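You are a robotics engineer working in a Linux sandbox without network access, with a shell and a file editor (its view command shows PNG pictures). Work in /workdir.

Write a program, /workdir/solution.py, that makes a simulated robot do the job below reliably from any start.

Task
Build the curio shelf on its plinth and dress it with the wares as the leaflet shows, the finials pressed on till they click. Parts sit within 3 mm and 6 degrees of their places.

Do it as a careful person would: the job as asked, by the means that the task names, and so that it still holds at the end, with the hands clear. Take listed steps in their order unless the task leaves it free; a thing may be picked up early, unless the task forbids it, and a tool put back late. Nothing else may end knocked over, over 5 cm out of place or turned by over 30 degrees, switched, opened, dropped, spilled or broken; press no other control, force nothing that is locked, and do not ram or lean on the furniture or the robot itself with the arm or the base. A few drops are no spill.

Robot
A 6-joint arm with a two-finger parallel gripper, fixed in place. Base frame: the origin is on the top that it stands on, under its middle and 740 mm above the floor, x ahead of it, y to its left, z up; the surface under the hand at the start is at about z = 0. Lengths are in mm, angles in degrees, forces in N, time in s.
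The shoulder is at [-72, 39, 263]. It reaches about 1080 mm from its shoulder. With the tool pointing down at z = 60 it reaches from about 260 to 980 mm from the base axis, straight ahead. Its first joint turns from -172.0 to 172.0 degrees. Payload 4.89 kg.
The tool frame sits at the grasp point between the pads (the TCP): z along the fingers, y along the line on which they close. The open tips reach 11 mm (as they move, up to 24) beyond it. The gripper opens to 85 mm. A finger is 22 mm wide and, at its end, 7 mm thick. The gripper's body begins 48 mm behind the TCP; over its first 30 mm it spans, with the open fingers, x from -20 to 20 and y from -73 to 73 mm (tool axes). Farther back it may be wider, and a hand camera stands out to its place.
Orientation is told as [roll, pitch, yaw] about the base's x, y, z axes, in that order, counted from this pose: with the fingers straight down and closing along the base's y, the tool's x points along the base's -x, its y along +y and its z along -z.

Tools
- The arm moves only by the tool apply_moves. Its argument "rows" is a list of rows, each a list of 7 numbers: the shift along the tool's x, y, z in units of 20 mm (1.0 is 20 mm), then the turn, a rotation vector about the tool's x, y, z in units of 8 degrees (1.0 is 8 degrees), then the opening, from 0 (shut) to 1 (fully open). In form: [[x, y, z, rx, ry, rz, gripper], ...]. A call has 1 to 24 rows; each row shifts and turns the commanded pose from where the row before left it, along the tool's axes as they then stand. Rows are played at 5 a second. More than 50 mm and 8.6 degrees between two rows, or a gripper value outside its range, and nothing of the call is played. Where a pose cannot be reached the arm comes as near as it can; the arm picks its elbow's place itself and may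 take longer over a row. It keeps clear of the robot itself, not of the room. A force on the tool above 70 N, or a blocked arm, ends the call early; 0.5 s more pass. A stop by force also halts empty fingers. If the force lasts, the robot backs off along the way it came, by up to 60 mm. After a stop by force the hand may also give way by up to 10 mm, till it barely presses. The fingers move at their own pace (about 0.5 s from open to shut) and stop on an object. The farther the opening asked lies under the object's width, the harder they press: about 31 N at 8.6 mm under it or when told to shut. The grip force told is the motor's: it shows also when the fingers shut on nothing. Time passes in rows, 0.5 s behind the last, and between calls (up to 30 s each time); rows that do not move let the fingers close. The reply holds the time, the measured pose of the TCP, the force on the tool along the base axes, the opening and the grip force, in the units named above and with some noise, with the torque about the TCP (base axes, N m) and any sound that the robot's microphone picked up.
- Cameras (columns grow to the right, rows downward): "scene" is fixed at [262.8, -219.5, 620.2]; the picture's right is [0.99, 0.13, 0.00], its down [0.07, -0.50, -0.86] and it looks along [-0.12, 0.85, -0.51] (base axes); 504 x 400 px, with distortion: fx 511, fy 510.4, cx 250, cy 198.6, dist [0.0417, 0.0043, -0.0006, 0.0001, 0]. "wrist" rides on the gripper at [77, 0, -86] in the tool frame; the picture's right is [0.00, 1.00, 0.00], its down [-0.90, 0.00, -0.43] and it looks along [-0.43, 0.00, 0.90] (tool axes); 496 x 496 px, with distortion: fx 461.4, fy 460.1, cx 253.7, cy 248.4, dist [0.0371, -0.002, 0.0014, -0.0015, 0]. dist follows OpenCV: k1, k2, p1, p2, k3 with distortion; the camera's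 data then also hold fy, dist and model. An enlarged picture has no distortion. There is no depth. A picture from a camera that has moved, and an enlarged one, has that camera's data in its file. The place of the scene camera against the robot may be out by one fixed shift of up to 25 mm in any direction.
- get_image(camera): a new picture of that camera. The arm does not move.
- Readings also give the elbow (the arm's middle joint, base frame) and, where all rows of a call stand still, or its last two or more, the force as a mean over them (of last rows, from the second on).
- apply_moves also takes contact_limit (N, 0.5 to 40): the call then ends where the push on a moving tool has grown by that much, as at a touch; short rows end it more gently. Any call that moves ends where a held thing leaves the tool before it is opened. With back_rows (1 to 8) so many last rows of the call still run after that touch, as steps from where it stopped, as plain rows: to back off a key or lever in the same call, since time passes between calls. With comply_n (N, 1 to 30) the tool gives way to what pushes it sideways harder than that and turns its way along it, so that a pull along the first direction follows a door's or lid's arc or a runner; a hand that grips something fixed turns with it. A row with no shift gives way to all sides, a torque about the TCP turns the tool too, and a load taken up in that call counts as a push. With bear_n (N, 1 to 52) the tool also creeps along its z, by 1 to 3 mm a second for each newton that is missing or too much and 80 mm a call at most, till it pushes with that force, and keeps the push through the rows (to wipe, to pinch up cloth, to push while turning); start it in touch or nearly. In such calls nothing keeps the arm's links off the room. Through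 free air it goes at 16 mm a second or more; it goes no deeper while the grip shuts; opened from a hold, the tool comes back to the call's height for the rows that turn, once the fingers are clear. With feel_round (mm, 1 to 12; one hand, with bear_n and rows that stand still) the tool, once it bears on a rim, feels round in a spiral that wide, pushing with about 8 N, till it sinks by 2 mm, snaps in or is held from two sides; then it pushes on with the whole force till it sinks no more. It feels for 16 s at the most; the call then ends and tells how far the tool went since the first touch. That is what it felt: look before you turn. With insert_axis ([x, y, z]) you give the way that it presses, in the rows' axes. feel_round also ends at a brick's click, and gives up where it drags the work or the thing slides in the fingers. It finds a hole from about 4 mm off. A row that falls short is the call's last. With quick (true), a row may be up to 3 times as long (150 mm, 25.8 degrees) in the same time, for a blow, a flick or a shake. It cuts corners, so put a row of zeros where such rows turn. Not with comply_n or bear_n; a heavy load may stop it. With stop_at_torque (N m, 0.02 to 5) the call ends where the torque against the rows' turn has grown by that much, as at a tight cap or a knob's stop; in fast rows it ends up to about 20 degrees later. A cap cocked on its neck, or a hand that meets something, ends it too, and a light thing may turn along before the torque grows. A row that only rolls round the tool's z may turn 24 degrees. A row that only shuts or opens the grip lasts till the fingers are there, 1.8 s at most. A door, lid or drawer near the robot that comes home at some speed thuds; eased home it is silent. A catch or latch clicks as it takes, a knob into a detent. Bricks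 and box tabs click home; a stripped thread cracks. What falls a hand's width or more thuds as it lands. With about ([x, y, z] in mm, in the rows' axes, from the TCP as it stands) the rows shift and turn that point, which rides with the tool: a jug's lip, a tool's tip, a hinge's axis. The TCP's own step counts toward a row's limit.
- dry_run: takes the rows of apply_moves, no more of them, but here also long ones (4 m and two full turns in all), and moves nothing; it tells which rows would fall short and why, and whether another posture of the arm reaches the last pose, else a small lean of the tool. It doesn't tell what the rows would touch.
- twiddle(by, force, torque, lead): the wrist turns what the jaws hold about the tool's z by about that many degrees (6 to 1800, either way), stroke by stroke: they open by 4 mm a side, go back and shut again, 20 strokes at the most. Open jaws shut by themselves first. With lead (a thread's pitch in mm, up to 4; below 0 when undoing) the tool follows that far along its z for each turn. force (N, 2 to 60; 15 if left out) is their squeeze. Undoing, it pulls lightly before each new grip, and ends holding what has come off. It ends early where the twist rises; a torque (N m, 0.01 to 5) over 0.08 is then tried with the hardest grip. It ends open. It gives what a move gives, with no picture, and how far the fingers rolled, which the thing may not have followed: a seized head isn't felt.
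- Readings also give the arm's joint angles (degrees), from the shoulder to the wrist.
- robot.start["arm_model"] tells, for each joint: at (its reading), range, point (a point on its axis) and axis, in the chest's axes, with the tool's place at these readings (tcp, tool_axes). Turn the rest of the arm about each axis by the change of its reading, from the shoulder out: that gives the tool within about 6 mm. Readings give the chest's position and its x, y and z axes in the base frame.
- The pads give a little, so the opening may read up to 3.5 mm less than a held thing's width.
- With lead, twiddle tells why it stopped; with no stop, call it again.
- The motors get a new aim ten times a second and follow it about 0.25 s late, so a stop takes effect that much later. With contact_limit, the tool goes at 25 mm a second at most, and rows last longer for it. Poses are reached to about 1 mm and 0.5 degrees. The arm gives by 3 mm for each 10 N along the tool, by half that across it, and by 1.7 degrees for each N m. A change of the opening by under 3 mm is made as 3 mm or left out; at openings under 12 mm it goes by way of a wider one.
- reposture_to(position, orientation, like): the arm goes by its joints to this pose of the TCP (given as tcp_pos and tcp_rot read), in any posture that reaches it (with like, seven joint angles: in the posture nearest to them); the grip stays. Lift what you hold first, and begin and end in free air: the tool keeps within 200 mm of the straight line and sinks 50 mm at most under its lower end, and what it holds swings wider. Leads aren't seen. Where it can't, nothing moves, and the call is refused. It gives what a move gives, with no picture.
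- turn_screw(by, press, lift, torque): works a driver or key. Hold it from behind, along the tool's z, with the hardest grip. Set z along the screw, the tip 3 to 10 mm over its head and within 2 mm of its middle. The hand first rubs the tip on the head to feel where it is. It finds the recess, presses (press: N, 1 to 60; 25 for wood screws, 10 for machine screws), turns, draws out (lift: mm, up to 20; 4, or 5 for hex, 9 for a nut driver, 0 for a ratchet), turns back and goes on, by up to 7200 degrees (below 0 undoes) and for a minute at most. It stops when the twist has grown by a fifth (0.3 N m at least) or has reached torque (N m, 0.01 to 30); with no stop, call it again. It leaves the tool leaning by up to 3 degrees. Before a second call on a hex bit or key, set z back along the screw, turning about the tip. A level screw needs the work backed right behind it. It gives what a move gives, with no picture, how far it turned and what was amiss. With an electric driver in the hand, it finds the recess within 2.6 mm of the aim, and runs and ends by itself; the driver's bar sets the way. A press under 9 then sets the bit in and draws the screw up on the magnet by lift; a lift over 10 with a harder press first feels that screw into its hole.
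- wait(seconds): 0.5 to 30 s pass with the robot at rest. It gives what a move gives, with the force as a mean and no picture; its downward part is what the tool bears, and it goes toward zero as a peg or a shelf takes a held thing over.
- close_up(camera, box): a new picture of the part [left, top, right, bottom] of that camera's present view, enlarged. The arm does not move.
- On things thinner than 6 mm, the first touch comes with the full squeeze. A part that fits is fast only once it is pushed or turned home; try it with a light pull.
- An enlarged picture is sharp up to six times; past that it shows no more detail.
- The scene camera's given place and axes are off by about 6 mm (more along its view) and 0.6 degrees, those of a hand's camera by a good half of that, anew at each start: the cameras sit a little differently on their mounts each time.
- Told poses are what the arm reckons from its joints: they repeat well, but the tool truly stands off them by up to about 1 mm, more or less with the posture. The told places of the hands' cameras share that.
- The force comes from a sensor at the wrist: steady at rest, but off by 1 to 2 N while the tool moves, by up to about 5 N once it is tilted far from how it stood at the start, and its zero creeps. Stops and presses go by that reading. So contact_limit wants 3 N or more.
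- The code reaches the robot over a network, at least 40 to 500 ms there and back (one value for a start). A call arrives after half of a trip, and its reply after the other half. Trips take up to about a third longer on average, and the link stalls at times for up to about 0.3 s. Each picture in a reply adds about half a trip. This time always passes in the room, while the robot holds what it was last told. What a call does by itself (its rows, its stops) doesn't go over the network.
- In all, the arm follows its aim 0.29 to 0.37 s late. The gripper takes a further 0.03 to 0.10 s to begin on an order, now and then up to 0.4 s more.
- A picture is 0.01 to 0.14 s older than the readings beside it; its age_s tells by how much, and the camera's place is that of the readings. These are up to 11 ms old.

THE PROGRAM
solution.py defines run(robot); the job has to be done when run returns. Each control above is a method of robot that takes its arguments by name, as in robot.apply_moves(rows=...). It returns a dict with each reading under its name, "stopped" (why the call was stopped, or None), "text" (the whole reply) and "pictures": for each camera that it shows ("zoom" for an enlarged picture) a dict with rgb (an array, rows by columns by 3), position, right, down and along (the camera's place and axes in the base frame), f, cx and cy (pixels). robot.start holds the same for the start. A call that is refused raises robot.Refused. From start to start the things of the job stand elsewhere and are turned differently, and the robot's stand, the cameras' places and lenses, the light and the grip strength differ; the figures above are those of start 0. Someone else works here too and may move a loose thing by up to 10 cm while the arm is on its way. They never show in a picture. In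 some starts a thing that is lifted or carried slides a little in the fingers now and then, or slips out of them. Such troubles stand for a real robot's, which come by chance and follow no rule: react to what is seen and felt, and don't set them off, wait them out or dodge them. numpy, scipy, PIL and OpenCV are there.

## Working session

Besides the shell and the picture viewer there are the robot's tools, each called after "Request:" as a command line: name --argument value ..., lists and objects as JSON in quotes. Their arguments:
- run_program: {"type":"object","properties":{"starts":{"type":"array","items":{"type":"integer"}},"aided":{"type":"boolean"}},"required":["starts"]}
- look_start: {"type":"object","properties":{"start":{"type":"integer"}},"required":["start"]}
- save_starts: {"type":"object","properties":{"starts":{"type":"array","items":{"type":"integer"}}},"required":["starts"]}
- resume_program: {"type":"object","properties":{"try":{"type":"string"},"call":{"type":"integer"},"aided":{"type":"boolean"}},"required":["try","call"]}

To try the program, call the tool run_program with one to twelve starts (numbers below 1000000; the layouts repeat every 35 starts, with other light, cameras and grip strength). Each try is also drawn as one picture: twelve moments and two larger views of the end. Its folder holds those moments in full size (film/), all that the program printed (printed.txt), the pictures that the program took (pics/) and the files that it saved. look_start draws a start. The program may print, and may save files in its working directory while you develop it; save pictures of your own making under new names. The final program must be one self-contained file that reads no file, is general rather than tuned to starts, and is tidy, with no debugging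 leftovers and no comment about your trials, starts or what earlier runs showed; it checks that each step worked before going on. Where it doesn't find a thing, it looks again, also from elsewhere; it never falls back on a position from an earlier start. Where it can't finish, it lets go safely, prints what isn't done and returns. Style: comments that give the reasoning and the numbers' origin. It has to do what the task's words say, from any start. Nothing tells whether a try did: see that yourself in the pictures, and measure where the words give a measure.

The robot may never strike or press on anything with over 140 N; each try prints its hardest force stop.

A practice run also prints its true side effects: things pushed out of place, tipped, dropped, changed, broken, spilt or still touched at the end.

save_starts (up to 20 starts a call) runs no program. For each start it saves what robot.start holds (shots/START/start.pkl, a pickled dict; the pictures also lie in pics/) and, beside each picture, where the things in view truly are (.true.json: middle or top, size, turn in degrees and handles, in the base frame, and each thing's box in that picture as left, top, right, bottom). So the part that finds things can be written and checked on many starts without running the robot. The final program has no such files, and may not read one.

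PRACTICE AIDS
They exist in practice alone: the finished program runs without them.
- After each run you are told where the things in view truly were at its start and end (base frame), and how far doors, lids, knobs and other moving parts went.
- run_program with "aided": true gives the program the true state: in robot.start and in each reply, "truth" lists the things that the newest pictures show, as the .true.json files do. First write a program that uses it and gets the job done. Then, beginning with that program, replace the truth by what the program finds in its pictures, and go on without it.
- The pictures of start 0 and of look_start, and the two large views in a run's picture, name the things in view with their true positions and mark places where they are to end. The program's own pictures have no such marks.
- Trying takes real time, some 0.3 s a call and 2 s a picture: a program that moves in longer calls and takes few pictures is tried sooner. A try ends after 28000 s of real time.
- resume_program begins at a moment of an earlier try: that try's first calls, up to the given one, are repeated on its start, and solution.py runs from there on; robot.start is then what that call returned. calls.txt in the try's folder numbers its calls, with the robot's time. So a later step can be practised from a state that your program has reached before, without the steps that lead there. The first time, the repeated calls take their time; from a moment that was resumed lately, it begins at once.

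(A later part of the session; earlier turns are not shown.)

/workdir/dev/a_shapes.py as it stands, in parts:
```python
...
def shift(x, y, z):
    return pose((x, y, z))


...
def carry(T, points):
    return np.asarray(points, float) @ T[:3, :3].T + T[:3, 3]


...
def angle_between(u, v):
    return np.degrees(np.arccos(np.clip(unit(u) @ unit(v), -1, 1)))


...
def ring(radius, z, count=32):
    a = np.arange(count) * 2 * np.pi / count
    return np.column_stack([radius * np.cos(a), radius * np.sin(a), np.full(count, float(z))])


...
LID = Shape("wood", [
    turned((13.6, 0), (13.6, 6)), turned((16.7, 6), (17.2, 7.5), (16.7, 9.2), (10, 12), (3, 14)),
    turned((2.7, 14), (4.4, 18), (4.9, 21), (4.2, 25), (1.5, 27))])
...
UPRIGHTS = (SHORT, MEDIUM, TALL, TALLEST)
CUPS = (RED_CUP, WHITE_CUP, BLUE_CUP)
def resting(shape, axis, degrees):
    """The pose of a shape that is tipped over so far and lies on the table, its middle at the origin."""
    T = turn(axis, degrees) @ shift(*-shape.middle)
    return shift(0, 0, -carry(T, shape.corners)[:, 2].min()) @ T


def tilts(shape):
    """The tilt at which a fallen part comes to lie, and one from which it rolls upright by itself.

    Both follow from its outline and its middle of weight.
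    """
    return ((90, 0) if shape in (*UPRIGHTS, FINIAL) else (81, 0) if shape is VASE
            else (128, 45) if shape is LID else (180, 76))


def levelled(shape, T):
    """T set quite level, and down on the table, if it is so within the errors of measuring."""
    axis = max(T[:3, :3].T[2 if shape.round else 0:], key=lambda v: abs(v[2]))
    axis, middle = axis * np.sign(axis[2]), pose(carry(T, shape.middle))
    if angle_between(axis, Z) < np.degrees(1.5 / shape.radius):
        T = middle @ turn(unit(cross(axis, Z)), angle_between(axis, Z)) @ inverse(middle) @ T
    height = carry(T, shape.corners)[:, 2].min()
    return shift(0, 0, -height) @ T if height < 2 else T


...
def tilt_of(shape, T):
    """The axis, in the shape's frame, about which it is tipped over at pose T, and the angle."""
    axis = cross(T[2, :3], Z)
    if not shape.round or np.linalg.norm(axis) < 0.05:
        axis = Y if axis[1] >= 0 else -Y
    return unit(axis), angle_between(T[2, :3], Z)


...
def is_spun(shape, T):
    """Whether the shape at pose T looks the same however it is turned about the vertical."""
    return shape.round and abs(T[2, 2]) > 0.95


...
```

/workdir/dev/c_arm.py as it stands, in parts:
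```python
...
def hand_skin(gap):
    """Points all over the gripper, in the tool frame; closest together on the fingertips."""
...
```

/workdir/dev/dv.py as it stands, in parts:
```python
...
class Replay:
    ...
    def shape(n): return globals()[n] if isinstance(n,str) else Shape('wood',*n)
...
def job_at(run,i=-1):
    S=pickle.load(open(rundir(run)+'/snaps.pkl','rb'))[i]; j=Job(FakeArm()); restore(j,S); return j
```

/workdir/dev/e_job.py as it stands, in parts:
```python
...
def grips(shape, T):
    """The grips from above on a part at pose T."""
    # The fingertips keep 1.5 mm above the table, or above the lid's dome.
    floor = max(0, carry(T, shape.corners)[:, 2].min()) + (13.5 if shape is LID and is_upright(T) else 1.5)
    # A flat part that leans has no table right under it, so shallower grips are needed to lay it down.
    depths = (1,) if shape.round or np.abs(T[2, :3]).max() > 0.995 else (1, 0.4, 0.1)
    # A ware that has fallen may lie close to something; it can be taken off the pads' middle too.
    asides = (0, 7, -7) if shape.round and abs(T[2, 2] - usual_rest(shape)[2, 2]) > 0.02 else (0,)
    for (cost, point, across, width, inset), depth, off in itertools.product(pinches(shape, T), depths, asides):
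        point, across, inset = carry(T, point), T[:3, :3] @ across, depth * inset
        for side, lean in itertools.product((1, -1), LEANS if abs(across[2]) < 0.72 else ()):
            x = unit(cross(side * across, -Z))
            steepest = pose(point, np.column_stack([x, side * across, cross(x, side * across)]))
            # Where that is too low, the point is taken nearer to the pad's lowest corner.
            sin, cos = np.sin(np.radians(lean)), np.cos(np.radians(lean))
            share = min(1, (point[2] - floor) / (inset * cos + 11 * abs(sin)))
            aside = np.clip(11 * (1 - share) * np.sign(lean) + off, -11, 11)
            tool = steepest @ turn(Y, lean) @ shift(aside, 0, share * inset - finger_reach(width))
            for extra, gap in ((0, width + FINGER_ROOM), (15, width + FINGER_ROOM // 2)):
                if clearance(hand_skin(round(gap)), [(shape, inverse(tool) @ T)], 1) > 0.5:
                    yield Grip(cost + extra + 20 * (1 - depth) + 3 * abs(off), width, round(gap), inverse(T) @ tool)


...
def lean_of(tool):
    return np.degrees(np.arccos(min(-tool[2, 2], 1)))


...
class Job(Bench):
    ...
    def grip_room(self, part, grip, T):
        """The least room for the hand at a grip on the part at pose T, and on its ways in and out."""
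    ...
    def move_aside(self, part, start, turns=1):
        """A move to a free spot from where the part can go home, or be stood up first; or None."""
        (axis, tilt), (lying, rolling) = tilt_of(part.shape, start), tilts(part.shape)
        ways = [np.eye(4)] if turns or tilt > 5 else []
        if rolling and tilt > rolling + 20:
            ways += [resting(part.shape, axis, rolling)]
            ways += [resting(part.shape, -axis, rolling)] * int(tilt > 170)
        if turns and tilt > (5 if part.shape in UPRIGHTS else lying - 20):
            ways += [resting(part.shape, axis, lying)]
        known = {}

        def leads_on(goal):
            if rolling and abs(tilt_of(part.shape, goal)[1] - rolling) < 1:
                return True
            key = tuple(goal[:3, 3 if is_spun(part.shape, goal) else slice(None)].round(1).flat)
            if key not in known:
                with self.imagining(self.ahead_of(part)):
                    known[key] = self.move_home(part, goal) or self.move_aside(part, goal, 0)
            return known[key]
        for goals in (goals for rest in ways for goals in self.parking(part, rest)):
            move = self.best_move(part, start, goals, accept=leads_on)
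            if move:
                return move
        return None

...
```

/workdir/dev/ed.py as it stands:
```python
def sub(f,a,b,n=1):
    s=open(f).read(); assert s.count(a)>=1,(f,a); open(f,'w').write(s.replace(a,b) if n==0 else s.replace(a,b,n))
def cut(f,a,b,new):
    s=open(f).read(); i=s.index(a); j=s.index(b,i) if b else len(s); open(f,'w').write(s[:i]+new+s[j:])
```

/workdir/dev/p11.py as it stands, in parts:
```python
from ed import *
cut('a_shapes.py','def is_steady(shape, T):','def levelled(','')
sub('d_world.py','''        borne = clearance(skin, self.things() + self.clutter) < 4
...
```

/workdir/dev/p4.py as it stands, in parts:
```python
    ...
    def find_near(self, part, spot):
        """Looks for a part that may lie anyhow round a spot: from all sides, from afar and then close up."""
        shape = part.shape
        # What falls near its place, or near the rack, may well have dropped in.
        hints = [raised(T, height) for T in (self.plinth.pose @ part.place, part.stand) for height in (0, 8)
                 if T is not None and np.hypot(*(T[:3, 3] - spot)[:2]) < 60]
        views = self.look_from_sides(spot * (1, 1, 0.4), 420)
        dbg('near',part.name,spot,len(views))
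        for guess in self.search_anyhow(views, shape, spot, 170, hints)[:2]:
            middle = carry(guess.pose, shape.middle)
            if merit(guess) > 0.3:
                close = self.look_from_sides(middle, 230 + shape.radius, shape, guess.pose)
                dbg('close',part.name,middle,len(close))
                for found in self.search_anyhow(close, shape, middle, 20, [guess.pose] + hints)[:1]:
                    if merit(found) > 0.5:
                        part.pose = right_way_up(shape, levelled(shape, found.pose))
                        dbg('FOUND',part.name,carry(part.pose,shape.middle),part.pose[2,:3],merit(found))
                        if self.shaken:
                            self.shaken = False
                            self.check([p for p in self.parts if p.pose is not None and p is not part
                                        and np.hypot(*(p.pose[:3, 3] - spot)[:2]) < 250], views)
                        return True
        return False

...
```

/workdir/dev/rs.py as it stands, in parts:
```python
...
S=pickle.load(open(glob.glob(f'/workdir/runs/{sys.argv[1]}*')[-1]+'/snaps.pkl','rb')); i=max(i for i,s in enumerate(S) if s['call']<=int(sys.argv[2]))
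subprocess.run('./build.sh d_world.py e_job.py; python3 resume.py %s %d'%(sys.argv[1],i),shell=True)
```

```bash
cd /workdir/dev; export OMP_NUM_THREADS=1; grep -n "FOUND\|TROUBLE\|DROP" /workdir/runs/049_start102*/trace.txt | tail -8; cat > t57.py <<'E'
from dv import *
import collections
j=job_at(sys.argv[1]); part=[p for p in j.parts if p.name==sys.argv[2]][0]; S=part.pose
print(S[:3,3],S[2,:3],tilt_of(part.shape,S), carry(S,part.shape.corners)[:,2].min())
for name,T in (('asfound',S),('exact',shift(*S[:2,3],0)@resting(part.shape,Y,180))):
    G=list(grips(part.shape,T)); c=collections.Counter()
    for g in G:
        tool=T@g.hold
        low=min(carry(tool, hand_skin(round(gap)))[:, 2].min() for gap in (g.gap, g.width))
        r=j.grip_room(part,g,T)
        c[(round(lean_of(tool)/4)*4,'table' if low<.5 else 'reach' if r==-np.inf else 'room' if r<2 else 'ok')]+=1
    print(name,sorted(c.items()))
E
python3 t57.py 049_start102 "red cup" 2>&1 | tail; grep -n "finger_solids" -A22 b_vision.py | head -60
```

```text
59:[142] TROUBLE test drop tallest upright
92:[167] FOUND tallest upright [ 285.61 -293.38   14.98] [ 0.98 -0.15  0.11] 0.96
111:[200] DROP tallest upright stopped in row 16: the held thing left the tool; the commanded pose is now the measured one 0.00 [ 445.5  -360.3   149.27]
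112:[200] TROUBLE the tallest upright slipped out of the fingers
142:[225] FOUND tallest upright [ 511.28 -305.58    5.16] [ 1.   -0.01  0.  ] 0.93
168:[272] DROP (test) red cup [  52.54 -420.15  104.76]
169:[272] TROUBLE test drop red cup
213:[357] FOUND red cup [ 106.18 -377.36   13.58] [ 0.05 -0.03 -1.  ] 0.94
[ 105.92 -378.1    29.21] [ 0.05 -0.03 -1.  ] (array([-0.56, -0.83,  0.  ]), np.float64(176.80554211420656)) 0.0
asfound [((0, 'ok'), 24), ((0, 'reach'), 12), ((0, 'table'), 12), ((4, 'table'), 60), ((12, 'ok'), 42), ((12, 'reach'), 52), ((12, 'room'), 2), ((12, 'table'), 120), ((24, 'ok'), 36), ((24, 'reach'), 56), ((24, 'room'), 4), ((24, 'table'), 120), ((36, 'ok'), 8), ((36, 'reach'), 56), ((36, 'room'), 32), ((36, 'table'), 120), ((44, 'ok'), 2), ((44, 'reach'), 56), ((44, 'room'), 38), ((44, 'table'), 120), ((52, 'reach'), 28), ((52, 'room'), 20), ((52, 'table'), 168)]
exact [((0, 'ok'), 96), ((0, 'reach'), 12), ((12, 'ok'), 68), ((12, 'reach'), 76), ((12, 'table'), 72), ((24, 'ok'), 58), ((24, 'reach'), 80), ((24, 'room'), 6), ((24, 'table'), 72), ((36, 'ok'), 12), ((36, 'reach'), 80), ((36, 'room'), 52), ((36, 'table'), 72), ((44, 'ok'), 4), ((44, 'reach'), 84), ((44, 'room'), 56), ((44, 'table'), 72), ((52, 'reach'), 44), ((52, 'room'), 28), ((52, 'table'), 144)]
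19:def finger_solids(gap):
20-    """Pad, its backing and the links of either finger, in the tool frame."""
21-    tip, y = finger_reach(gap), gap / 2
22-    one = [block((-11, 11), (y, y + 7.5), (tip - 38, tip)),
23-           block((-8, 8), (y + 7, y + 14), (tip - 42, tip - 6)),
24-           np.vstack([block((-20, 20), (y - 1, y + 30), (tip - 38, tip - 55)),
25-                      block((-20, 20), (5, 70), (-80,))])]
26-    return one + [solid * (1, -1, 1) for solid in one]
27-
28-
29-class View:
30-    """A hand camera picture without distortion, with the colours of the kit marked in it."""
31-
32-    def __init__(self, picture, gap, optics):
33-        self.optics = optics
34-        f = picture["f"]
35-        self.K = np.array([[f, 0, picture["cx"]], [0, picture.get("fy", f), picture["cy"]],
36-                           [0, 0, 1]])
37-        u, _, vt = np.linalg.svd(np.array([picture[k] for k in ("right", "down", "along")]).T)
38-        self.told = pose(picture["position"], u @ vt)
39-        self.tool = self.told @ inverse(MOUNT)
40-        rgb = np.asarray(picture["rgb"], np.float32)
41-        self.size = rgb.shape[1::-1]
--
49:        self.fingers = self.silhouette([carry(self.tool, s) for s in finger_solids(gap)])
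50-        # Until the mount is calibrated the fingers may show up to 5 mm off.
51-        margin = int(f / 110 * (1.5 if optics.calibrated else 5))
52-        self.usable *= 1 - cv2.dilate(self.fingers, np.ones((2 * margin + 1,) * 2, np.uint8))
53-        self._cache = {}
54-
55-    @property
56-    def camera(self):
57-        return self.told @ self.optics.mount_error
58-
59-    def project(self, points, camera=None):
60-        """Pixels and depths of points in the base frame."""
61-        local = carry(inverse(self.camera if camera is None else camera), points)
62-        depth = np.maximum(local[:, 2], 1.0)
63-        return (local[:, :2] / depth[:, None]) * np.diag(self.K)[:2] + self.K[:2, 2], depth
64-
65-    def silhouette(self, solids):
66-        mask = np.zeros(self.size[::-1], np.uint8)
67-        for solid in solids:
68-            pixels, depth = self.project(solid)
69-            if (depth > 5).sum() > 2:
70-                outline = cv2.convexHull(np.round(pixels[depth > 5] * 8).astype(np.int32))
71-                cv2.fillConvexPoly(mask, outline, 1, shift=3)
```

```bash
cd /workdir/dev; sed -n 1,18p b_vision.py; sed -n 72,561p b_vision.py
```

```text
# ------------------------------------------------------------------------------------------------
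# Pictures
# ------------------------------------------------------------------------------------------------

# The hand camera in the tool frame; its axes are the picture's right, its down and its view.
MOUNT = pose((76.8, 0, -86.1), np.array([[0, 1, 0], [-0.9028, 0, -0.43], [-0.43, 0, 0.9028]]).T)
PICTURE, FOCAL = 496, 461       # its size and focal length in pixels


def ramp(value, zero, one):
    return np.clip((value - zero) / (one - zero), 0, 1)


def finger_reach(gap):
    """How far the tips stand beyond the TCP: they swing on 57 mm links, from 24 to 11 mm."""
    return 24 - 57.15 + np.sqrt(57.15 ** 2 - (gap / 2 - 6) ** 2)


        return mask

    def apart_from(self, things):
        """1 for the pixels that show none of these (shape, pose) pairs, else 0."""
        covered = self.silhouette([carry(T, s) for shape, T in things for s in shape.solids])
        return 1 - cv2.dilate(covered, np.ones((5, 5), np.uint8))

    @staticmethod
    def sample(image, pixels):
        p = np.asarray(pixels, np.float32).reshape(len(pixels), -1, 2)
        values = cv2.remap(image, p[..., 0], p[..., 1], cv2.INTER_LINEAR)
        return values.reshape(pixels.shape[:-1] + image.shape[2:])

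    def level(self, image, z, corner, cell, cells):
        """The image as it lies on the level plane at z, on a grid of cells from a corner."""
        plane = np.array([[cell, 0, corner[0]], [0, cell, corner[1]], [0, 0, z], [0, 0, 1]])
        H = self.K @ (inverse(self.camera) @ plane)[:3]
        ahead = np.add.outer(H[2, 1] * np.arange(cells), H[2, 0] * np.arange(cells)) + H[2, 2] > 0
        flags = cv2.INTER_LINEAR | cv2.WARP_INVERSE_MAP
        return cv2.warpPerspective(image, H, (cells, cells), flags=flags) * ahead

    def chroma(self):
        """log(R/G), log(G/B) and log G. The 8 counts added keep grain in the dark from showing."""
        logs = np.log(cv2.GaussianBlur(self.rgb.astype(np.float32), (0, 0), 0.9) + 8)
        return logs[..., 0] - logs[..., 1], logs[..., 1] - logs[..., 2], logs[..., 1]

    def shading(self):
        """The picture on a square-root scale, where edges in light and in shade count alike."""
        return cv2.GaussianBlur(np.sqrt(self.rgb.astype(np.float32) + 4), (0, 0), 0.7)

    def mask(self, colour):
        """How well each pixel matches a colour, from 0 to 1."""
        if not self._cache:
            red, yellow, light = self.chroma()
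            # The table takes out the colour cast: it stands (0.14, 0.27) off grey, at hue 62.
            red, yellow = red - self.optics.table[0] + 0.14, yellow - self.optics.table[1] + 0.27
            hue, strength = np.degrees(np.arctan2(yellow, red)), np.hypot(red, yellow)
            redder = red - 0.14 - 0.35 * (yellow - 0.27)
            table = (ramp(np.abs(redder), 0.10, 0.05) * ramp(yellow, 0.08, 0.15)
                     * ramp(yellow, 0.62, 0.5))
            sure = table > 0.9
            bright = light - (np.median(light[sure]) if sure.sum() > 3000 else np.log(160))
            masks = dict(
                table=table * ramp(bright, -1.2, -0.9),
                wood=ramp(redder, 0.05, 0.12) * ramp(hue, 2, 9) * ramp(hue, 60, 52),
                red=ramp(np.abs(hue), 18, 11) * ramp(strength, 0.1, 0.25),
                blue=ramp(np.abs(hue + 115), 50, 35) * ramp(strength, 0.08, 0.16),
                celadon=ramp(np.abs((hue - 150 + 180) % 360 - 180), 55, 40)
                * ramp(strength, 0.07, 0.14),
                white=ramp(strength, 0.15, 0.09) * ramp(bright, -0.9, -0.6),
                grey=ramp(strength, 0.2, 0.12) * ramp(bright, -1.7, -1.35),
                brass=ramp(np.abs(hue - 76), 18, 12) * ramp(strength, 0.48, 0.62))
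            # Printed paper is white with marks all over it; walls are white too, but plain.
            marks = ramp(cv2.blur(light, (9, 9)) - light, 0.05, 0.12) * self.usable
            masks["print"] = (ramp(cv2.GaussianBlur(marks, (0, 0), 14), 0.03, 0.07) * (1 - table)
                              * ramp(cv2.GaussianBlur(masks["white"], (0, 0), 14), 0.25, 0.4))
            self._cache = {k: (m * 255).astype(np.uint8) for k, m in masks.items()}
        return self._cache[colour].astype(np.float32) / 255 * self.usable

    def body(self, shape):
        """The pixels that may show a shape.

        White glaze is dark grey in the shade, and red glaze is brown where it mirrors the table.
        """
        own = self.mask("grey" if shape.colour == "white" else shape.colour)
        return np.maximum(own, 0.6 * self.mask("wood")) if shape.colour == "red" else own


class Optics:
    """What is learnt about the hand camera in a run: its mount's error and the table's colour."""

    def __init__(self):
        self.mount_error = np.eye(4)
        self.calibrated = False
        self.table = (0.14, 0.29)

    def learn_table(self, views, spot):
        """The table's is the commonest colour within 250 mm of a spot in the middle of the work."""
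        patch = spot + block(*[np.arange(-250, 251, 6)] * 2, (0,))
        samples = []
        for view in views:
            pixels = view.project(patch)[0]
            colours = view.sample(np.dstack(view.chroma()[:2]), pixels)
            samples.append(colours[view.sample(view.usable, pixels) > 0.99])
        samples = np.vstack(samples)
        self.table = np.median(samples, axis=0)
        for _ in range(5):
            nearest = np.argsort(np.linalg.norm(samples - self.table, axis=1))[:len(samples) // 2]
            self.table = np.median(samples[nearest], axis=0)


# ------------------------------------------------------------------------------------------------
# Fitting shapes to pictures
# ------------------------------------------------------------------------------------------------

# support: the share of the visible edges that the pictures show where the model has them;
# fill: the share of the body that has its colour; seen: the length of visible edge, in mm.
Fit = namedtuple("Fit", "pose support fill seen")

EDGE_CONTRAST = 0.22    # least step of the shading per pixel; grain and wood figure stay under it


def visible_edges(view, shape, T, others):
    """Indices of the shape's edge points that show in the view, and which are on its outline."""
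    index, outline = shape.edges_towards(carry(inverse(T), view.camera[:3, 3]))
    index = index[view.sample(view.usable, view.project(carry(T, shape.point[index]))[0]) > 0.99]
    for other, U in others:
        if len(index):
            eye = carry(inverse(U), view.camera[:3, 3])
            points = carry(inverse(U) @ T, shape.point[index])
            # Started 1.5 mm towards the eye, a ray doesn't count what the part merely touches.
            index = index[~other.hides(points + 1.5 * unit(eye - points), eye, 0.2)]
    return index, outline[index]


class EdgeSearch:
    """The steps of shading found across each of a shape's visible edges in one view."""

    def __init__(self, view, shape, T, others, reach):
        self.view = view
        index, outline = visible_edges(view, shape, T, others)
        self.points = shape.point[index]
        if not len(index):
            return
        self.pixels, depth = view.project(carry(T, self.points))
        step = view.project(carry(T, self.points + shape.step[index]))[0] - self.pixels
        inward = view.project(carry(T, self.points + shape.inward[index]))[0] - self.pixels
        self.scale = view.K[0, 0] / depth                                   # pixels per mm
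        self.length = np.linalg.norm(step, axis=1) / self.scale
        along = unit(step)
        self.normals = along[:, ::-1] * (1, -1)
        self.normals *= np.where((self.normals * inward).sum(1) > 0, -1, 1)[:, None]

        half = int(np.clip(reach * np.median(self.scale), 3, 60)) + 3
        self.offsets = np.arange(-half, half + 1.0)
        lines = self.pixels[:, None] + self.offsets[:, None] * self.normals[:, None]
        shading = view.shading()
        profile = sum(view.sample(shading, lines + k * along[:, None]) for k in (-1.5, 0, 1.5)) / 3
        change = np.linalg.norm(np.gradient(profile, axis=1), axis=2)
        # The part's side of an edge can't be table, nor can the other side of a crease. Glaze
        # mirrors the table at a grazing angle, so the test is made 2 mm in.
        table, inset = view.mask("table"), np.maximum(2 * self.scale, 2)[:, None] * self.normals
        change_ok = 1 - view.sample(table, lines - inset[:, None])
        crease = ~outline & (shape.kind[index] == CREASE)
        change_ok[crease] *= 1 - view.sample(table, lines + inset[:, None] / 2)[crease]
        before, after = np.roll(change, 1, axis=1), np.roll(change, -1, axis=1)
        peak = (change >= before) & (change > after) & (change > EDGE_CONTRAST) & (change_ok > 0.3)
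        peak &= view.sample(view.usable, lines) > 0.99
        peak[:, :2] = peak[:, -2:] = False
        self.strength = peak * np.sqrt(np.minimum(change, 2.0)) * change_ok
        self.places = self.offsets + 0.5 * (before - after) / np.minimum(
            before - 2 * change + after, -1e-6) * peak

    def misses(self, T, camera=None):
        """How many pixels each step lies from the model's edge at pose T."""
        moved = self.view.project(carry(T, self.points), camera)[0] - self.pixels
        return self.places - (moved * self.normals).sum(1)[:, None]

    def best(self, T, spread):
        """For each edge point the likeliest step within about spread mm: its place and weight."""
        width = np.maximum(spread * self.scale, 0.8)[:, None]
        likely = self.strength / (1 + (self.misses(T) / width) ** 2) ** 2
        rows, pick = np.arange(len(likely)), likely.argmax(1)
        weight = likely[rows, pick] * self.length / np.maximum(width[:, 0], 1) ** 2
        return self.places[rows, pick], weight

    def residuals(self, T, places, camera=None):
        moved = self.view.project(carry(T, self.points), camera)[0] - self.pixels
        return (moved * self.normals).sum(1) - places

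    def supported(self, T):
        """The length of edge with a step within 0.6 mm (1.3 pixels at least) of it."""
        close = np.abs(self.misses(T)) < np.maximum(0.6 * self.scale, 1.3)[:, None]
        return self.length[(close & (self.strength > 0)).any(1)].sum()


def linearised(function, count):
    """The value and the derivatives, at zero, of a function of count numbers."""
    now = function(np.zeros(count))
    return now, np.column_stack([(function(0.01 * e) - now) / 0.01 for e in np.eye(count)])


def newton_step(residuals, count):
    now, jacobian = linearised(residuals, count)
    return -np.linalg.lstsq(jacobian, now, rcond=None)[0]


def coarse_fit(searches, start, whiten, reach):
    """The pose that lays the most edge on steps of shading, from a grid round start.

    A plain descent would settle on whatever edges lie nearest, such as those of a slot behind.
    """
    rates = [linearised(lambda change: s.residuals(nudged(start, change), 0), 6)[1] for s in searches]
    in_mm = np.vstack([r / s.scale[:, None] for r, s in zip(rates, searches)])
    # The grid runs along the three changes that the freedom allows and the pictures show most.
    shown, ways = eigh(in_mm.T @ in_mm / len(in_mm), whiten.T @ whiten)
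    shown, ways = np.sqrt(np.maximum(shown[3:], 1e-9)), ways[:, 3:]
    spacing = max(0.5, reach / 13, 0.7 / max(np.median(s.scale) for s in searches))
    counts = (np.minimum(2.5 * shown, 0.8 * reach) / spacing).astype(int)
    grid = np.array(list(itertools.product(*(range(-n, n + 1) for n in counts)))) * spacing / shown
    score = -1.5 * (grid ** 2).sum(1)
    for s, rate in zip(searches, rates):
        every = slice(None, None, len(rate) // 150 + 1)
        width = np.maximum(1.2 * spacing * s.scale[every], 1.2)[:, None, None]
        near = np.exp(-0.5 * ((s.places[every, None] - s.offsets[:, None]) / width) ** 2)
        evidence = (near * np.minimum(s.strength[every, None], 0.8)).max(2)
        evidence *= s.length[every, None] * every.step
        columns = np.clip((grid @ (rate[every] @ ways).T - s.offsets[0]).round(), 0, len(s.offsets) - 1)
        score += evidence[np.arange(len(evidence)), columns.astype(int)].sum(1)
    return nudged(start, ways @ grid[score.argmax()]), spacing


def search_edges(views, shape, T, others, reach):
    searches = [EdgeSearch(view, shape, T, others, reach) for view in views]
    return [s for s in searches if len(s.points)]


def colour_fill(views, shape, T, others=()):
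    """The share of the shape's body, as far as it is in sight, that has its colour."""
    right = total = 0.0
    points = carry(T, shape.core)
    for view in views:
        pixels = view.project(points)[0]
        seen = view.sample(view.usable, pixels)
        for other, U in others:
            seen *= ~other.hides(carry(inverse(U), points), carry(inverse(U), view.camera[:3, 3]), 0)
        right += view.sample(view.body(shape), pixels) @ seen
        total += seen.sum()
    return (right + 1) / (total + 1)


def fit(views, shape, start, freedom, others=(), reach=4.0):
    """Fits the shape's edges to the views, from a pose that is up to reach mm off.

    freedom tells how far the pose may stray from start along and about its own axes, as six
    standard deviations or as a 6 x 6 matrix that whitens the change. others are (shape, pose)
    pairs that may hide it.
    """
    whiten = np.diag(1 / np.asarray(freedom, float)) if np.ndim(freedom) == 1 else freedom
    searches = search_edges(views, shape, start, others, 1.2 * reach)
    if not searches:
        return Fit(start, 0.0, 0.0, 0.0)
    T, spacing = coarse_fit(searches, start, whiten, reach)
    for spreads in ([2 * spacing, 1.3 * spacing], [0.5, 0.3, 0.2]):
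        searches = search_edges(views, shape, T, others, 1.5 * spreads[0] + 0.5)
        if not searches:
            return Fit(start, 0.0, 0.0, 0.0)
        for spread in np.repeat(spreads, 2):
            picks = [s.best(T, spread) for s in searches]

            def residuals(change):
                U = nudged(T, change)
                # Neighbouring points err together, so 10 mm of edge count as one measurement.
                edges = [s.residuals(U, places) * np.sqrt(weight / 10)
                         for s, (places, weight) in zip(searches, picks)]
                return np.concatenate(edges + [whiten @ difference(start, U)])
            T = nudged(T, newton_step(residuals, 6))
    seen = sum(s.length.sum() for s in searches)
    support = sum(s.supported(T) for s in searches) / max(seen, 1)
    dbgfit(views,shape,start,whiten,others,reach,T)
    return Fit(T, support, colour_fill(views, shape, T, others), seen)


def on_level(T, height=0.5, lean=0.15, slide=50, spin=30):
    """The freedom of a thing that rests on a level top: it may only slide and turn about z."""
    freedom = np.array([slide, slide, height, lean, lean, spin])
    return np.diag(1 / freedom) @ np.kron(np.eye(2), T[:3, :3])


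def in_fingers(shape, grip, slide):
    """The freedom of a held part: it can slide and turn in the pads' plane, and hardly otherwise."""
    R, p = grip[:3, :3], grip[:3, 3]
    to_tool = np.block([[R, np.radians(np.cross(p, R.T).T)], [np.zeros((3, 3)), R]])
    # A bellied part can also roll sideways between the pads, and the teapot twist about its axis.
    roll = slide if shape in (VASE, TEAPOT, LID) else 0.8
    twist = np.diag([1, 1, 1, 1, 1, 0.15 if shape is TEAPOT else 1])
    return np.diag(1 / np.array([slide, 0.8, slide, roll, 1.3 * slide, 0.8])) @ to_tool @ twist


def track(view, shape, T, freedom, others, rivals=()):
    """Fits a shape that should be at pose T; freedom(slide) tells how it may have moved.

    Some changes hardly show, such as the distance of a cup seen from above. So a large one is
    believed only if it fits clearly better than a small one. rivals are poses still farther off.
    """
    best = fit([view], shape, T, freedom(1), others, 2.5)
    for starts, enough in (([T], 0.88), (rivals, 0.78)):
        if len(starts) and best.support < enough:
            far = max((fit([view], shape, U, freedom(6), others, 10) for U in starts),
                      key=lambda found: found.support * min(found.seen, best.seen / 2))
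            best = far if far.support > best.support + 0.1 else best
    return best


def calibrate(optics, views, shape, T, others):
    """Finds the error of the camera's mount, and the pose of a shape that all the views show."""
    poses = [fit([view], shape, T, on_level(T, 3, 0.3), others, 7.0).pose for view in views]
    searches = [(s, s.best(U, 0.3)) for view, U in zip(views, poses)
                for s in search_edges([view], shape, U, others, 1.0)]
    start = flat(T)
    for spread in (None, None, None, 1.0, 0.6, 0.4, 0.3):
        if spread:
            searches = [(s, s.best(T, spread)) for s, _ in searches]

        def residuals(change):
            U, error = nudged(T, change[:6]), nudged(optics.mount_error, change[6:])
            edges = [s.residuals(U, places, s.view.told @ error) * np.sqrt(weight / 10)
                     for s, (places, weight) in searches]
            # The mount is said to be off by some 3.5 mm and 0.35 degrees.
            mount = difference(np.eye(4), error) / (3, 3, 3, 0.3, 0.3, 0.3)
            return np.concatenate(edges + [mount, on_level(start, 0.3, 0.05) @ difference(start, U)])
        change = newton_step(residuals, 12)
        T, optics.mount_error = nudged(T, change[:6]), nudged(optics.mount_error, change[6:])
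    optics.calibrated = True
    return T


def candidates(views, shape, rest, centre, radius, yaws, others):
    """Yields likely poses within radius of centre, for a shape that rests as in the pose rest.

    Three level slices of the shape are slid over maps of where the views have its colour at
    those heights; its colour in a band round a slice counts against a place.
    """
    cell = 2.0 if shape.radius < 200 else 5.0
    corners = carry(rest, shape.corners)
    reach = int((np.hypot(*corners[:, :2].T).max() + 10) / cell) + 1
    cells = 2 * (int(radius / cell) + reach) + 1
    corner = np.asarray(centre[:2]) - cell * (cells // 2)
    grid = np.mgrid[-reach:reach + 1, -reach:reach + 1][::-1].reshape(2, -1).T * cell
    low, high = corners[:, 2].min(), min(corners[:, 2].max(), 90 + rest[2, 3])
    masks = [np.array([v.mask(shape.colour), v.mask("table"), v.usable]) * v.apart_from(others)
             for v in views]
    layers = []
    for z in low + (high - low) * np.array([0.2, 0.5, 0.8]):
        own, table, seen = sum(np.array([v.level(m, z, corner, cell, cells) for m in three])
                               for v, three in zip(views, masks))
        # Table seen through a place rules it out; another colour may only stand before it.
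        occupied = own / (own + 3 * table + 0.4 * np.maximum(seen - own - table, 0) + 0.02)
        points = carry(inverse(rest), np.column_stack([grid, np.full(len(grid), z)]))
        body = (shape.depth(points) > 0).reshape(2 * reach + 1, -1)
        if body.any():
            away = distance_transform_edt(~body) * cell
            band = (away > cell) & (away < 5 + 2 * cell)
            layers.append((occupied.astype(np.float32), body, band))
    body_area, band_area = (sum(layer[k].sum() for layer in layers) for k in (1, 2))
    best, best_yaw = -1.0, 0.0
    for yaw in yaws:
        spin = cv2.getRotationMatrix2D((reach, reach), -float(yaw), 1)
        score = 0
        for occupied, body, band in layers:
            kernel = (body / body_area - 0.7 * band / band_area).astype(np.float32)
            score += cv2.matchTemplate(occupied, cv2.warpAffine(kernel, spin, kernel.shape),
                                       cv2.TM_CCORR)
        best_yaw, best = np.where(score > best, yaw, best_yaw), np.maximum(score, best)
    while best.max() > 0.25:
        row, column = np.unravel_index(best.argmax(), best.shape)
        x, y = corner + cell * (np.array([column, row]) + reach)
        yield shift(x, y, 0) @ turn(Z, best_yaw[row, column]) @ rest
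        cv2.circle(best, (int(column), int(row)), int(max(12, 0.4 * shape.radius) / cell), -1, -1)



@functools.cache
def aspects(shape):
    """For 400 directions all round a shape: 32 edge points that show, their steps, the edges' length."""
    k = np.arange(400) + 0.5
    z, angle = 1 - k / 200, np.pi * (1 + np.sqrt(5)) * k        # a Fibonacci spiral
    directions = np.column_stack([*np.sqrt(1 - z * z) * (np.cos(angle), np.sin(angle)), z])
    picks, lengths = [], []
    for direction in directions:
        index = shape.edges_towards(shape.middle + 350 * direction)[0]
        run = np.cumsum(np.linalg.norm(np.cross(shape.step[index], direction), axis=1))
        picks.append(index[np.searchsorted(run, (np.arange(32) + 0.5) / 32 * run[-1])])
        lengths.append(run[-1])
    return directions, shape.point[picks] - shape.middle, shape.step[picks], np.array(lengths)


class Traces:
    """The colour and the edges in a view that known things don't account for, as signs of a shape.

    Many poses are judged at once, each given by its axes and by the place of the shape's middle.
    """

    def __init__(self, view, shape, others, clutter):
        self.view, self.shape = view, shape
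        own, table = view.body(shape), view.mask("table")
        # On a known thing of the same colour, or on one of any colour, the colour says little.
        new = view.apart_from([o for o in others if o[0].colour in (shape.colour, "print")] + clutter)
        self.colour = ((0.9 + 0.6 * new) * own - 0.5 - table) * view.usable

        slopes = [cv2.Sobel(view.shading(), -1, *d) / 8 for d in ((1, 0), (0, 1))]
        edges = cv2.Canny(*[(1000 * s).astype(np.int16) for s in slopes],
                          500 * EDGE_CONTRAST, 800 * EDGE_CONTRAST, L2gradient=True)
        for i, (other, T) in enumerate(others):
            index = visible_edges(view, other, T, others[:i] + others[i + 1:])[0]
            ends = [view.project(carry(T, other.point[index] + half * other.step[index]))[0]
                    for half in (-0.5, 0.5)]
            cv2.polylines(edges, list(np.stack(ends, 1).round().astype(np.int32)), False, 0, 4)
        # Glaze and print are full of marks of their own, and so are the table's shadows.
        plain = view.apart_from([o for o in others if o[0].colour not in ("wood", "pine")] + clutter)
        edges = (edges * plain > 0) & (cv2.dilate(own, np.ones((7, 7))) > 0.3)
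        dx, dy = slopes
        angle = np.arctan2(-2 * (dx * dy).sum(2), (dy * dy - dx * dx).sum(2)) / 2
        # For each of 8 directions, how far off the nearest edge is that runs that way.
        self.away = np.array([cv2.distanceTransform(
            np.uint8(~(edges & (np.abs(np.sin(angle - k * np.pi / 8)) < 0.3))), cv2.DIST_L2, 3)
            for k in range(8)])

    def seen(self, axes, middles, points):
        """Rows, columns and camera coordinates of points of the shape, and which are in the picture."""
        to_camera = inverse(self.view.camera)
        local = points @ (to_camera[:3, :3] @ axes).swapaxes(1, 2) + carry(to_camera, middles)[:, None]
        pixels = local[..., :2] / np.maximum(local[..., 2:], 1) * self.view.K[0, 0] + self.view.K[:2, 2]
        column, row = np.moveaxis(np.clip(pixels + 0.5, 0, np.subtract(self.view.size, 1)), 2, 0).astype(int)
        return row, column, local, self.view.usable[row, column] * (np.abs(pixels[..., 0] - column) < 1) * (
            np.abs(pixels[..., 1] - row) < 1)

    def colour_score(self, axes, middles, count):
        row, column, _, shown = self.seen(axes, middles, self.shape.core[:count] - self.shape.middle)
        return (self.colour[row, column] * shown).mean(1)

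    def score(self, axes, middles, spread):
        """About the length of edge found within spread mm, less a share of what is missing."""
        directions, points, steps, lengths = aspects(self.shape)
        to_eye = ((self.view.camera[:3, 3] - middles)[:, None] @ axes)[:, 0]
        aspect = (to_eye @ directions.T).argmax(1)
        row, column, local, shown = self.seen(axes, middles, points[aspect])
        step = steps[aspect] @ (self.view.camera[:3, :3].T @ axes).swapaxes(1, 2)
        dx, dy = np.moveaxis(step[..., :2] * local[..., 2:] - local[..., :2] * step[..., 2:], 2, 0)
        away = self.away[(np.arctan2(dy, dx) * 8 / np.pi).round().astype(int) % 8, row, column]
        found = 1 / (1 + np.minimum(away * local[..., 2] / self.view.K[0, 0] / spread, 100) ** 2)
        return (lengths[aspect] * ((found - 0.25) * shown).mean(1)
                + 0.5 * lengths.mean() * self.colour_score(axes, middles, 24))


def tumbled(views, shape, centre, radius, others, clutter):
    """Likely poses within radius of centre for a shape that has fallen, and may lie anyhow on anything.

    Of many random poses, the best are bettered by ever smaller random changes.
    """
    random = np.random.default_rng(0)
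    traces, footprints = [Traces(view, shape, others, clutter) for view in views], clutter[0][0]
    levels = [0, 0] + [T[2, 3] + s.solids[0][:, 2].max() for s, T in others
                       if (s in (PLINTH, RACK, *BOARDS) or s in UPRIGHTS and shape in BOARDS)
                       and T[2, 3] + s.high[2] > 15 and np.hypot(*(T[:3, 3] - centre)[:2]) < radius + s.radius]
    hull = (shape.corners - shape.middle)[ConvexHull(shape.corners).vertices]
    # Half of them lie as a part can on a level top.
    stances = Rotation.from_rotvec(np.outer(random.choice([0, tilts(shape)[0]], 1500), Y), degrees=True)
    spins = Rotation.from_rotvec(np.outer(random.uniform(0, 360, 1500), Z), degrees=True)
    turns = np.vstack([(spins * stances).as_matrix(), Rotation.from_quat(random.normal(size=(1500, 4))).as_matrix()])
    heights = -(turns[:, 2] @ hull.T).min(1)

    def best(count, axes, middles, scores):
        """The best so many. Each better one in the same 30 mm cell counts against a pose."""
        order = np.argsort(-scores)
        cells = np.unique((middles[order, :2] // 30) @ (1, 1000), return_inverse=True)[1]
        rivals = np.cumsum(cells[:, None] == np.arange(cells.max() + 1), axis=0)[np.arange(len(cells)), cells]
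        order = order[np.argsort(rivals > count // 6, kind="stable")[:count]]
        return axes[order], middles[order]

    def scores(axes, middles, spread):
        sunk = np.maximum(-(axes[:, 2] @ hull.T).min(1) - middles[:, 2] - spread, 0)
        return sum(t.score(axes, middles, spread) for t in traces) * (footprints.depth(middles) < 0) - 20 * sunk

    batches = []
    for _ in range(12):
        pick = random.integers(len(turns), size=40000)
        middles = np.column_stack([centre[:2] + random.uniform(-radius, radius, (len(pick), 2)),
                                   heights[pick] + random.choice(levels, len(pick))])
        # Colour is quick to judge, and rules out most. A little noise keeps a choice among equals.
        rough = sum(t.colour_score(turns[pick], middles, 8) for t in traces) / len(traces)
        rough += random.normal(0, 0.1, len(pick)) - (footprints.depth(middles * (1, 1, 0)) >= 0)
        axes, middles = best(4000, turns[pick], middles, rough)
        batches.append(best(40, axes, middles, scores(axes, middles, 3)))
    axes, middles = map(np.concatenate, zip(*batches))
    for size, count in zip(np.geomspace(5, 0.8, 18), np.geomspace(480, 60, 18).astype(int)):
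        changes = random.normal(0, size, (len(axes), 16, 6)) * random.uniform(0, 1.5, (len(axes), 16, 1))
        changes[:, 0] = 0
        turned_by = Rotation.from_rotvec(changes[..., 3:].reshape(-1, 3) * 1.3 / shape.radius).as_matrix()
        axes, middles = turned_by @ np.repeat(axes, 16, 0), (middles[:, None] + changes[..., :3]).reshape(-1, 3)
        score = scores(axes, middles, 0.8 + 0.45 * size)
        heirs = np.arange(0, len(score), 16) + score.reshape(-1, 16).argmax(1)
        axes, middles = best(count, axes[heirs], middles[heirs], score[heirs])
    poses = []
    for T in (right_way_up(shape, pose(m, R) @ shift(*-shape.middle)) for R, m in zip(axes, middles)):
        if all(np.linalg.norm(difference(U, nearest_like(shape, T, U)) / (1, 1, 1, 3, 3, 3)) > 5 for U in poses):
            poses.append(T)
    return poses[:10]
```

```bash
cd /workdir/dev; export OMP_NUM_THREADS=1; cp -r /workdir/dev /workdir/dev_bak_049 2>/dev/null; cat ed.py; cat > p12.py <<'E'
from ed import *
# 1. cups
sub('a_shapes.py','''            else (128, 45) if shape is LID else (180, 76))''','''            else (128, 45) if shape is LID else (180, 96) if shape in CUPS else (180, 76))''')
sub('a_shapes.py','''    if angle_between(axis, Z) < np.degrees(1.5 / shape.radius):''','''    if angle_between(axis, Z) < np.degrees((3 if shape.round else 1.5) / shape.radius):''')
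sub('e_job.py','''    return np.degrees(np.arccos(min(-tool[2, 2], 1)))''','''    return np.degrees(np.arccos(max(-1, min(-tool[2, 2], 1))))''')
cut('e_job.py','''        (axis, tilt), (lying, rolling) = tilt_of(part.shape, start), tilts(part.shape)
''','''            if key not in known:''','''        shape = part.shape
        (axis, tilt), (lying, rolling) = tilt_of(shape, start), tilts(shape)
        ways = [np.eye(4)] if turns or tilt > 5 else []
        # The hand can turn a part by about 100 degrees next to the table; it rolls the rest itself.
        if rolling and tilt > 55:
            axes = ring(1, 0, 9) if is_spun(shape, start) else [axis, -axis] if tilt > 170 else [axis]
            ways += [resting(shape, a, min(tilt, rolling)) for a in axes]
        if turns and tilt > (5 if shape in UPRIGHTS else lying - 20):
            ways += [resting(shape, axis, lying)]
        known = {}

        def leads_on(goal):
            if 5 < tilt_of(shape, goal)[1] < rolling + 1:
                return True
            key = tuple(goal[:3, 3 if is_spun(shape, goal) else slice(None)].round(1).flat)
''')
# 2. depths
sub('e_job.py','np.abs(T[2, :3]).max() > 0.995 else (1, 0.4, 0.1)','np.abs(T[2, :3]).max() > 0.9998 else (1, 0.4, 0.1)')
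E
python3 p12.py; sed -n '/def move_aside/,/return None/p' e_job.py
```

```text
def sub(f,a,b,n=1):
    s=open(f).read(); assert s.count(a)>=1,(f,a); open(f,'w').write(s.replace(a,b) if n==0 else s.replace(a,b,n))
def cut(f,a,b,new):
    s=open(f).read(); i=s.index(a); j=s.index(b,i) if b else len(s); open(f,'w').write(s[:i]+new+s[j:])
    def move_aside(self, part, start, turns=1):
        """A move to a free spot from where the part can go home, or be stood up first; or None."""
        shape = part.shape
        (axis, tilt), (lying, rolling) = tilt_of(shape, start), tilts(shape)
        ways = [np.eye(4)] if turns or tilt > 5 else []
        # The hand can turn a part by about 100 degrees next to the table; it rolls the rest itself.
        if rolling and tilt > 55:
            axes = ring(1, 0, 9) if is_spun(shape, start) else [axis, -axis] if tilt > 170 else [axis]
            ways += [resting(shape, a, min(tilt, rolling)) for a in axes]
        if turns and tilt > (5 if shape in UPRIGHTS else lying - 20):
            ways += [resting(shape, axis, lying)]
        known = {}

        def leads_on(goal):
            if 5 < tilt_of(shape, goal)[1] < rolling + 1:
                return True
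            key = tuple(goal[:3, 3 if is_spun(shape, goal) else slice(None)].round(1).flat)
            if key not in known:
                with self.imagining(self.ahead_of(part)):
                    known[key] = self.move_home(part, goal) or self.move_aside(part, goal, 0)
            return known[key]
        for goals in (goals for rest in ways for goals in self.parking(part, rest)):
            move = self.best_move(part, start, goals, accept=leads_on)
            if move:
                return move
        return None
```

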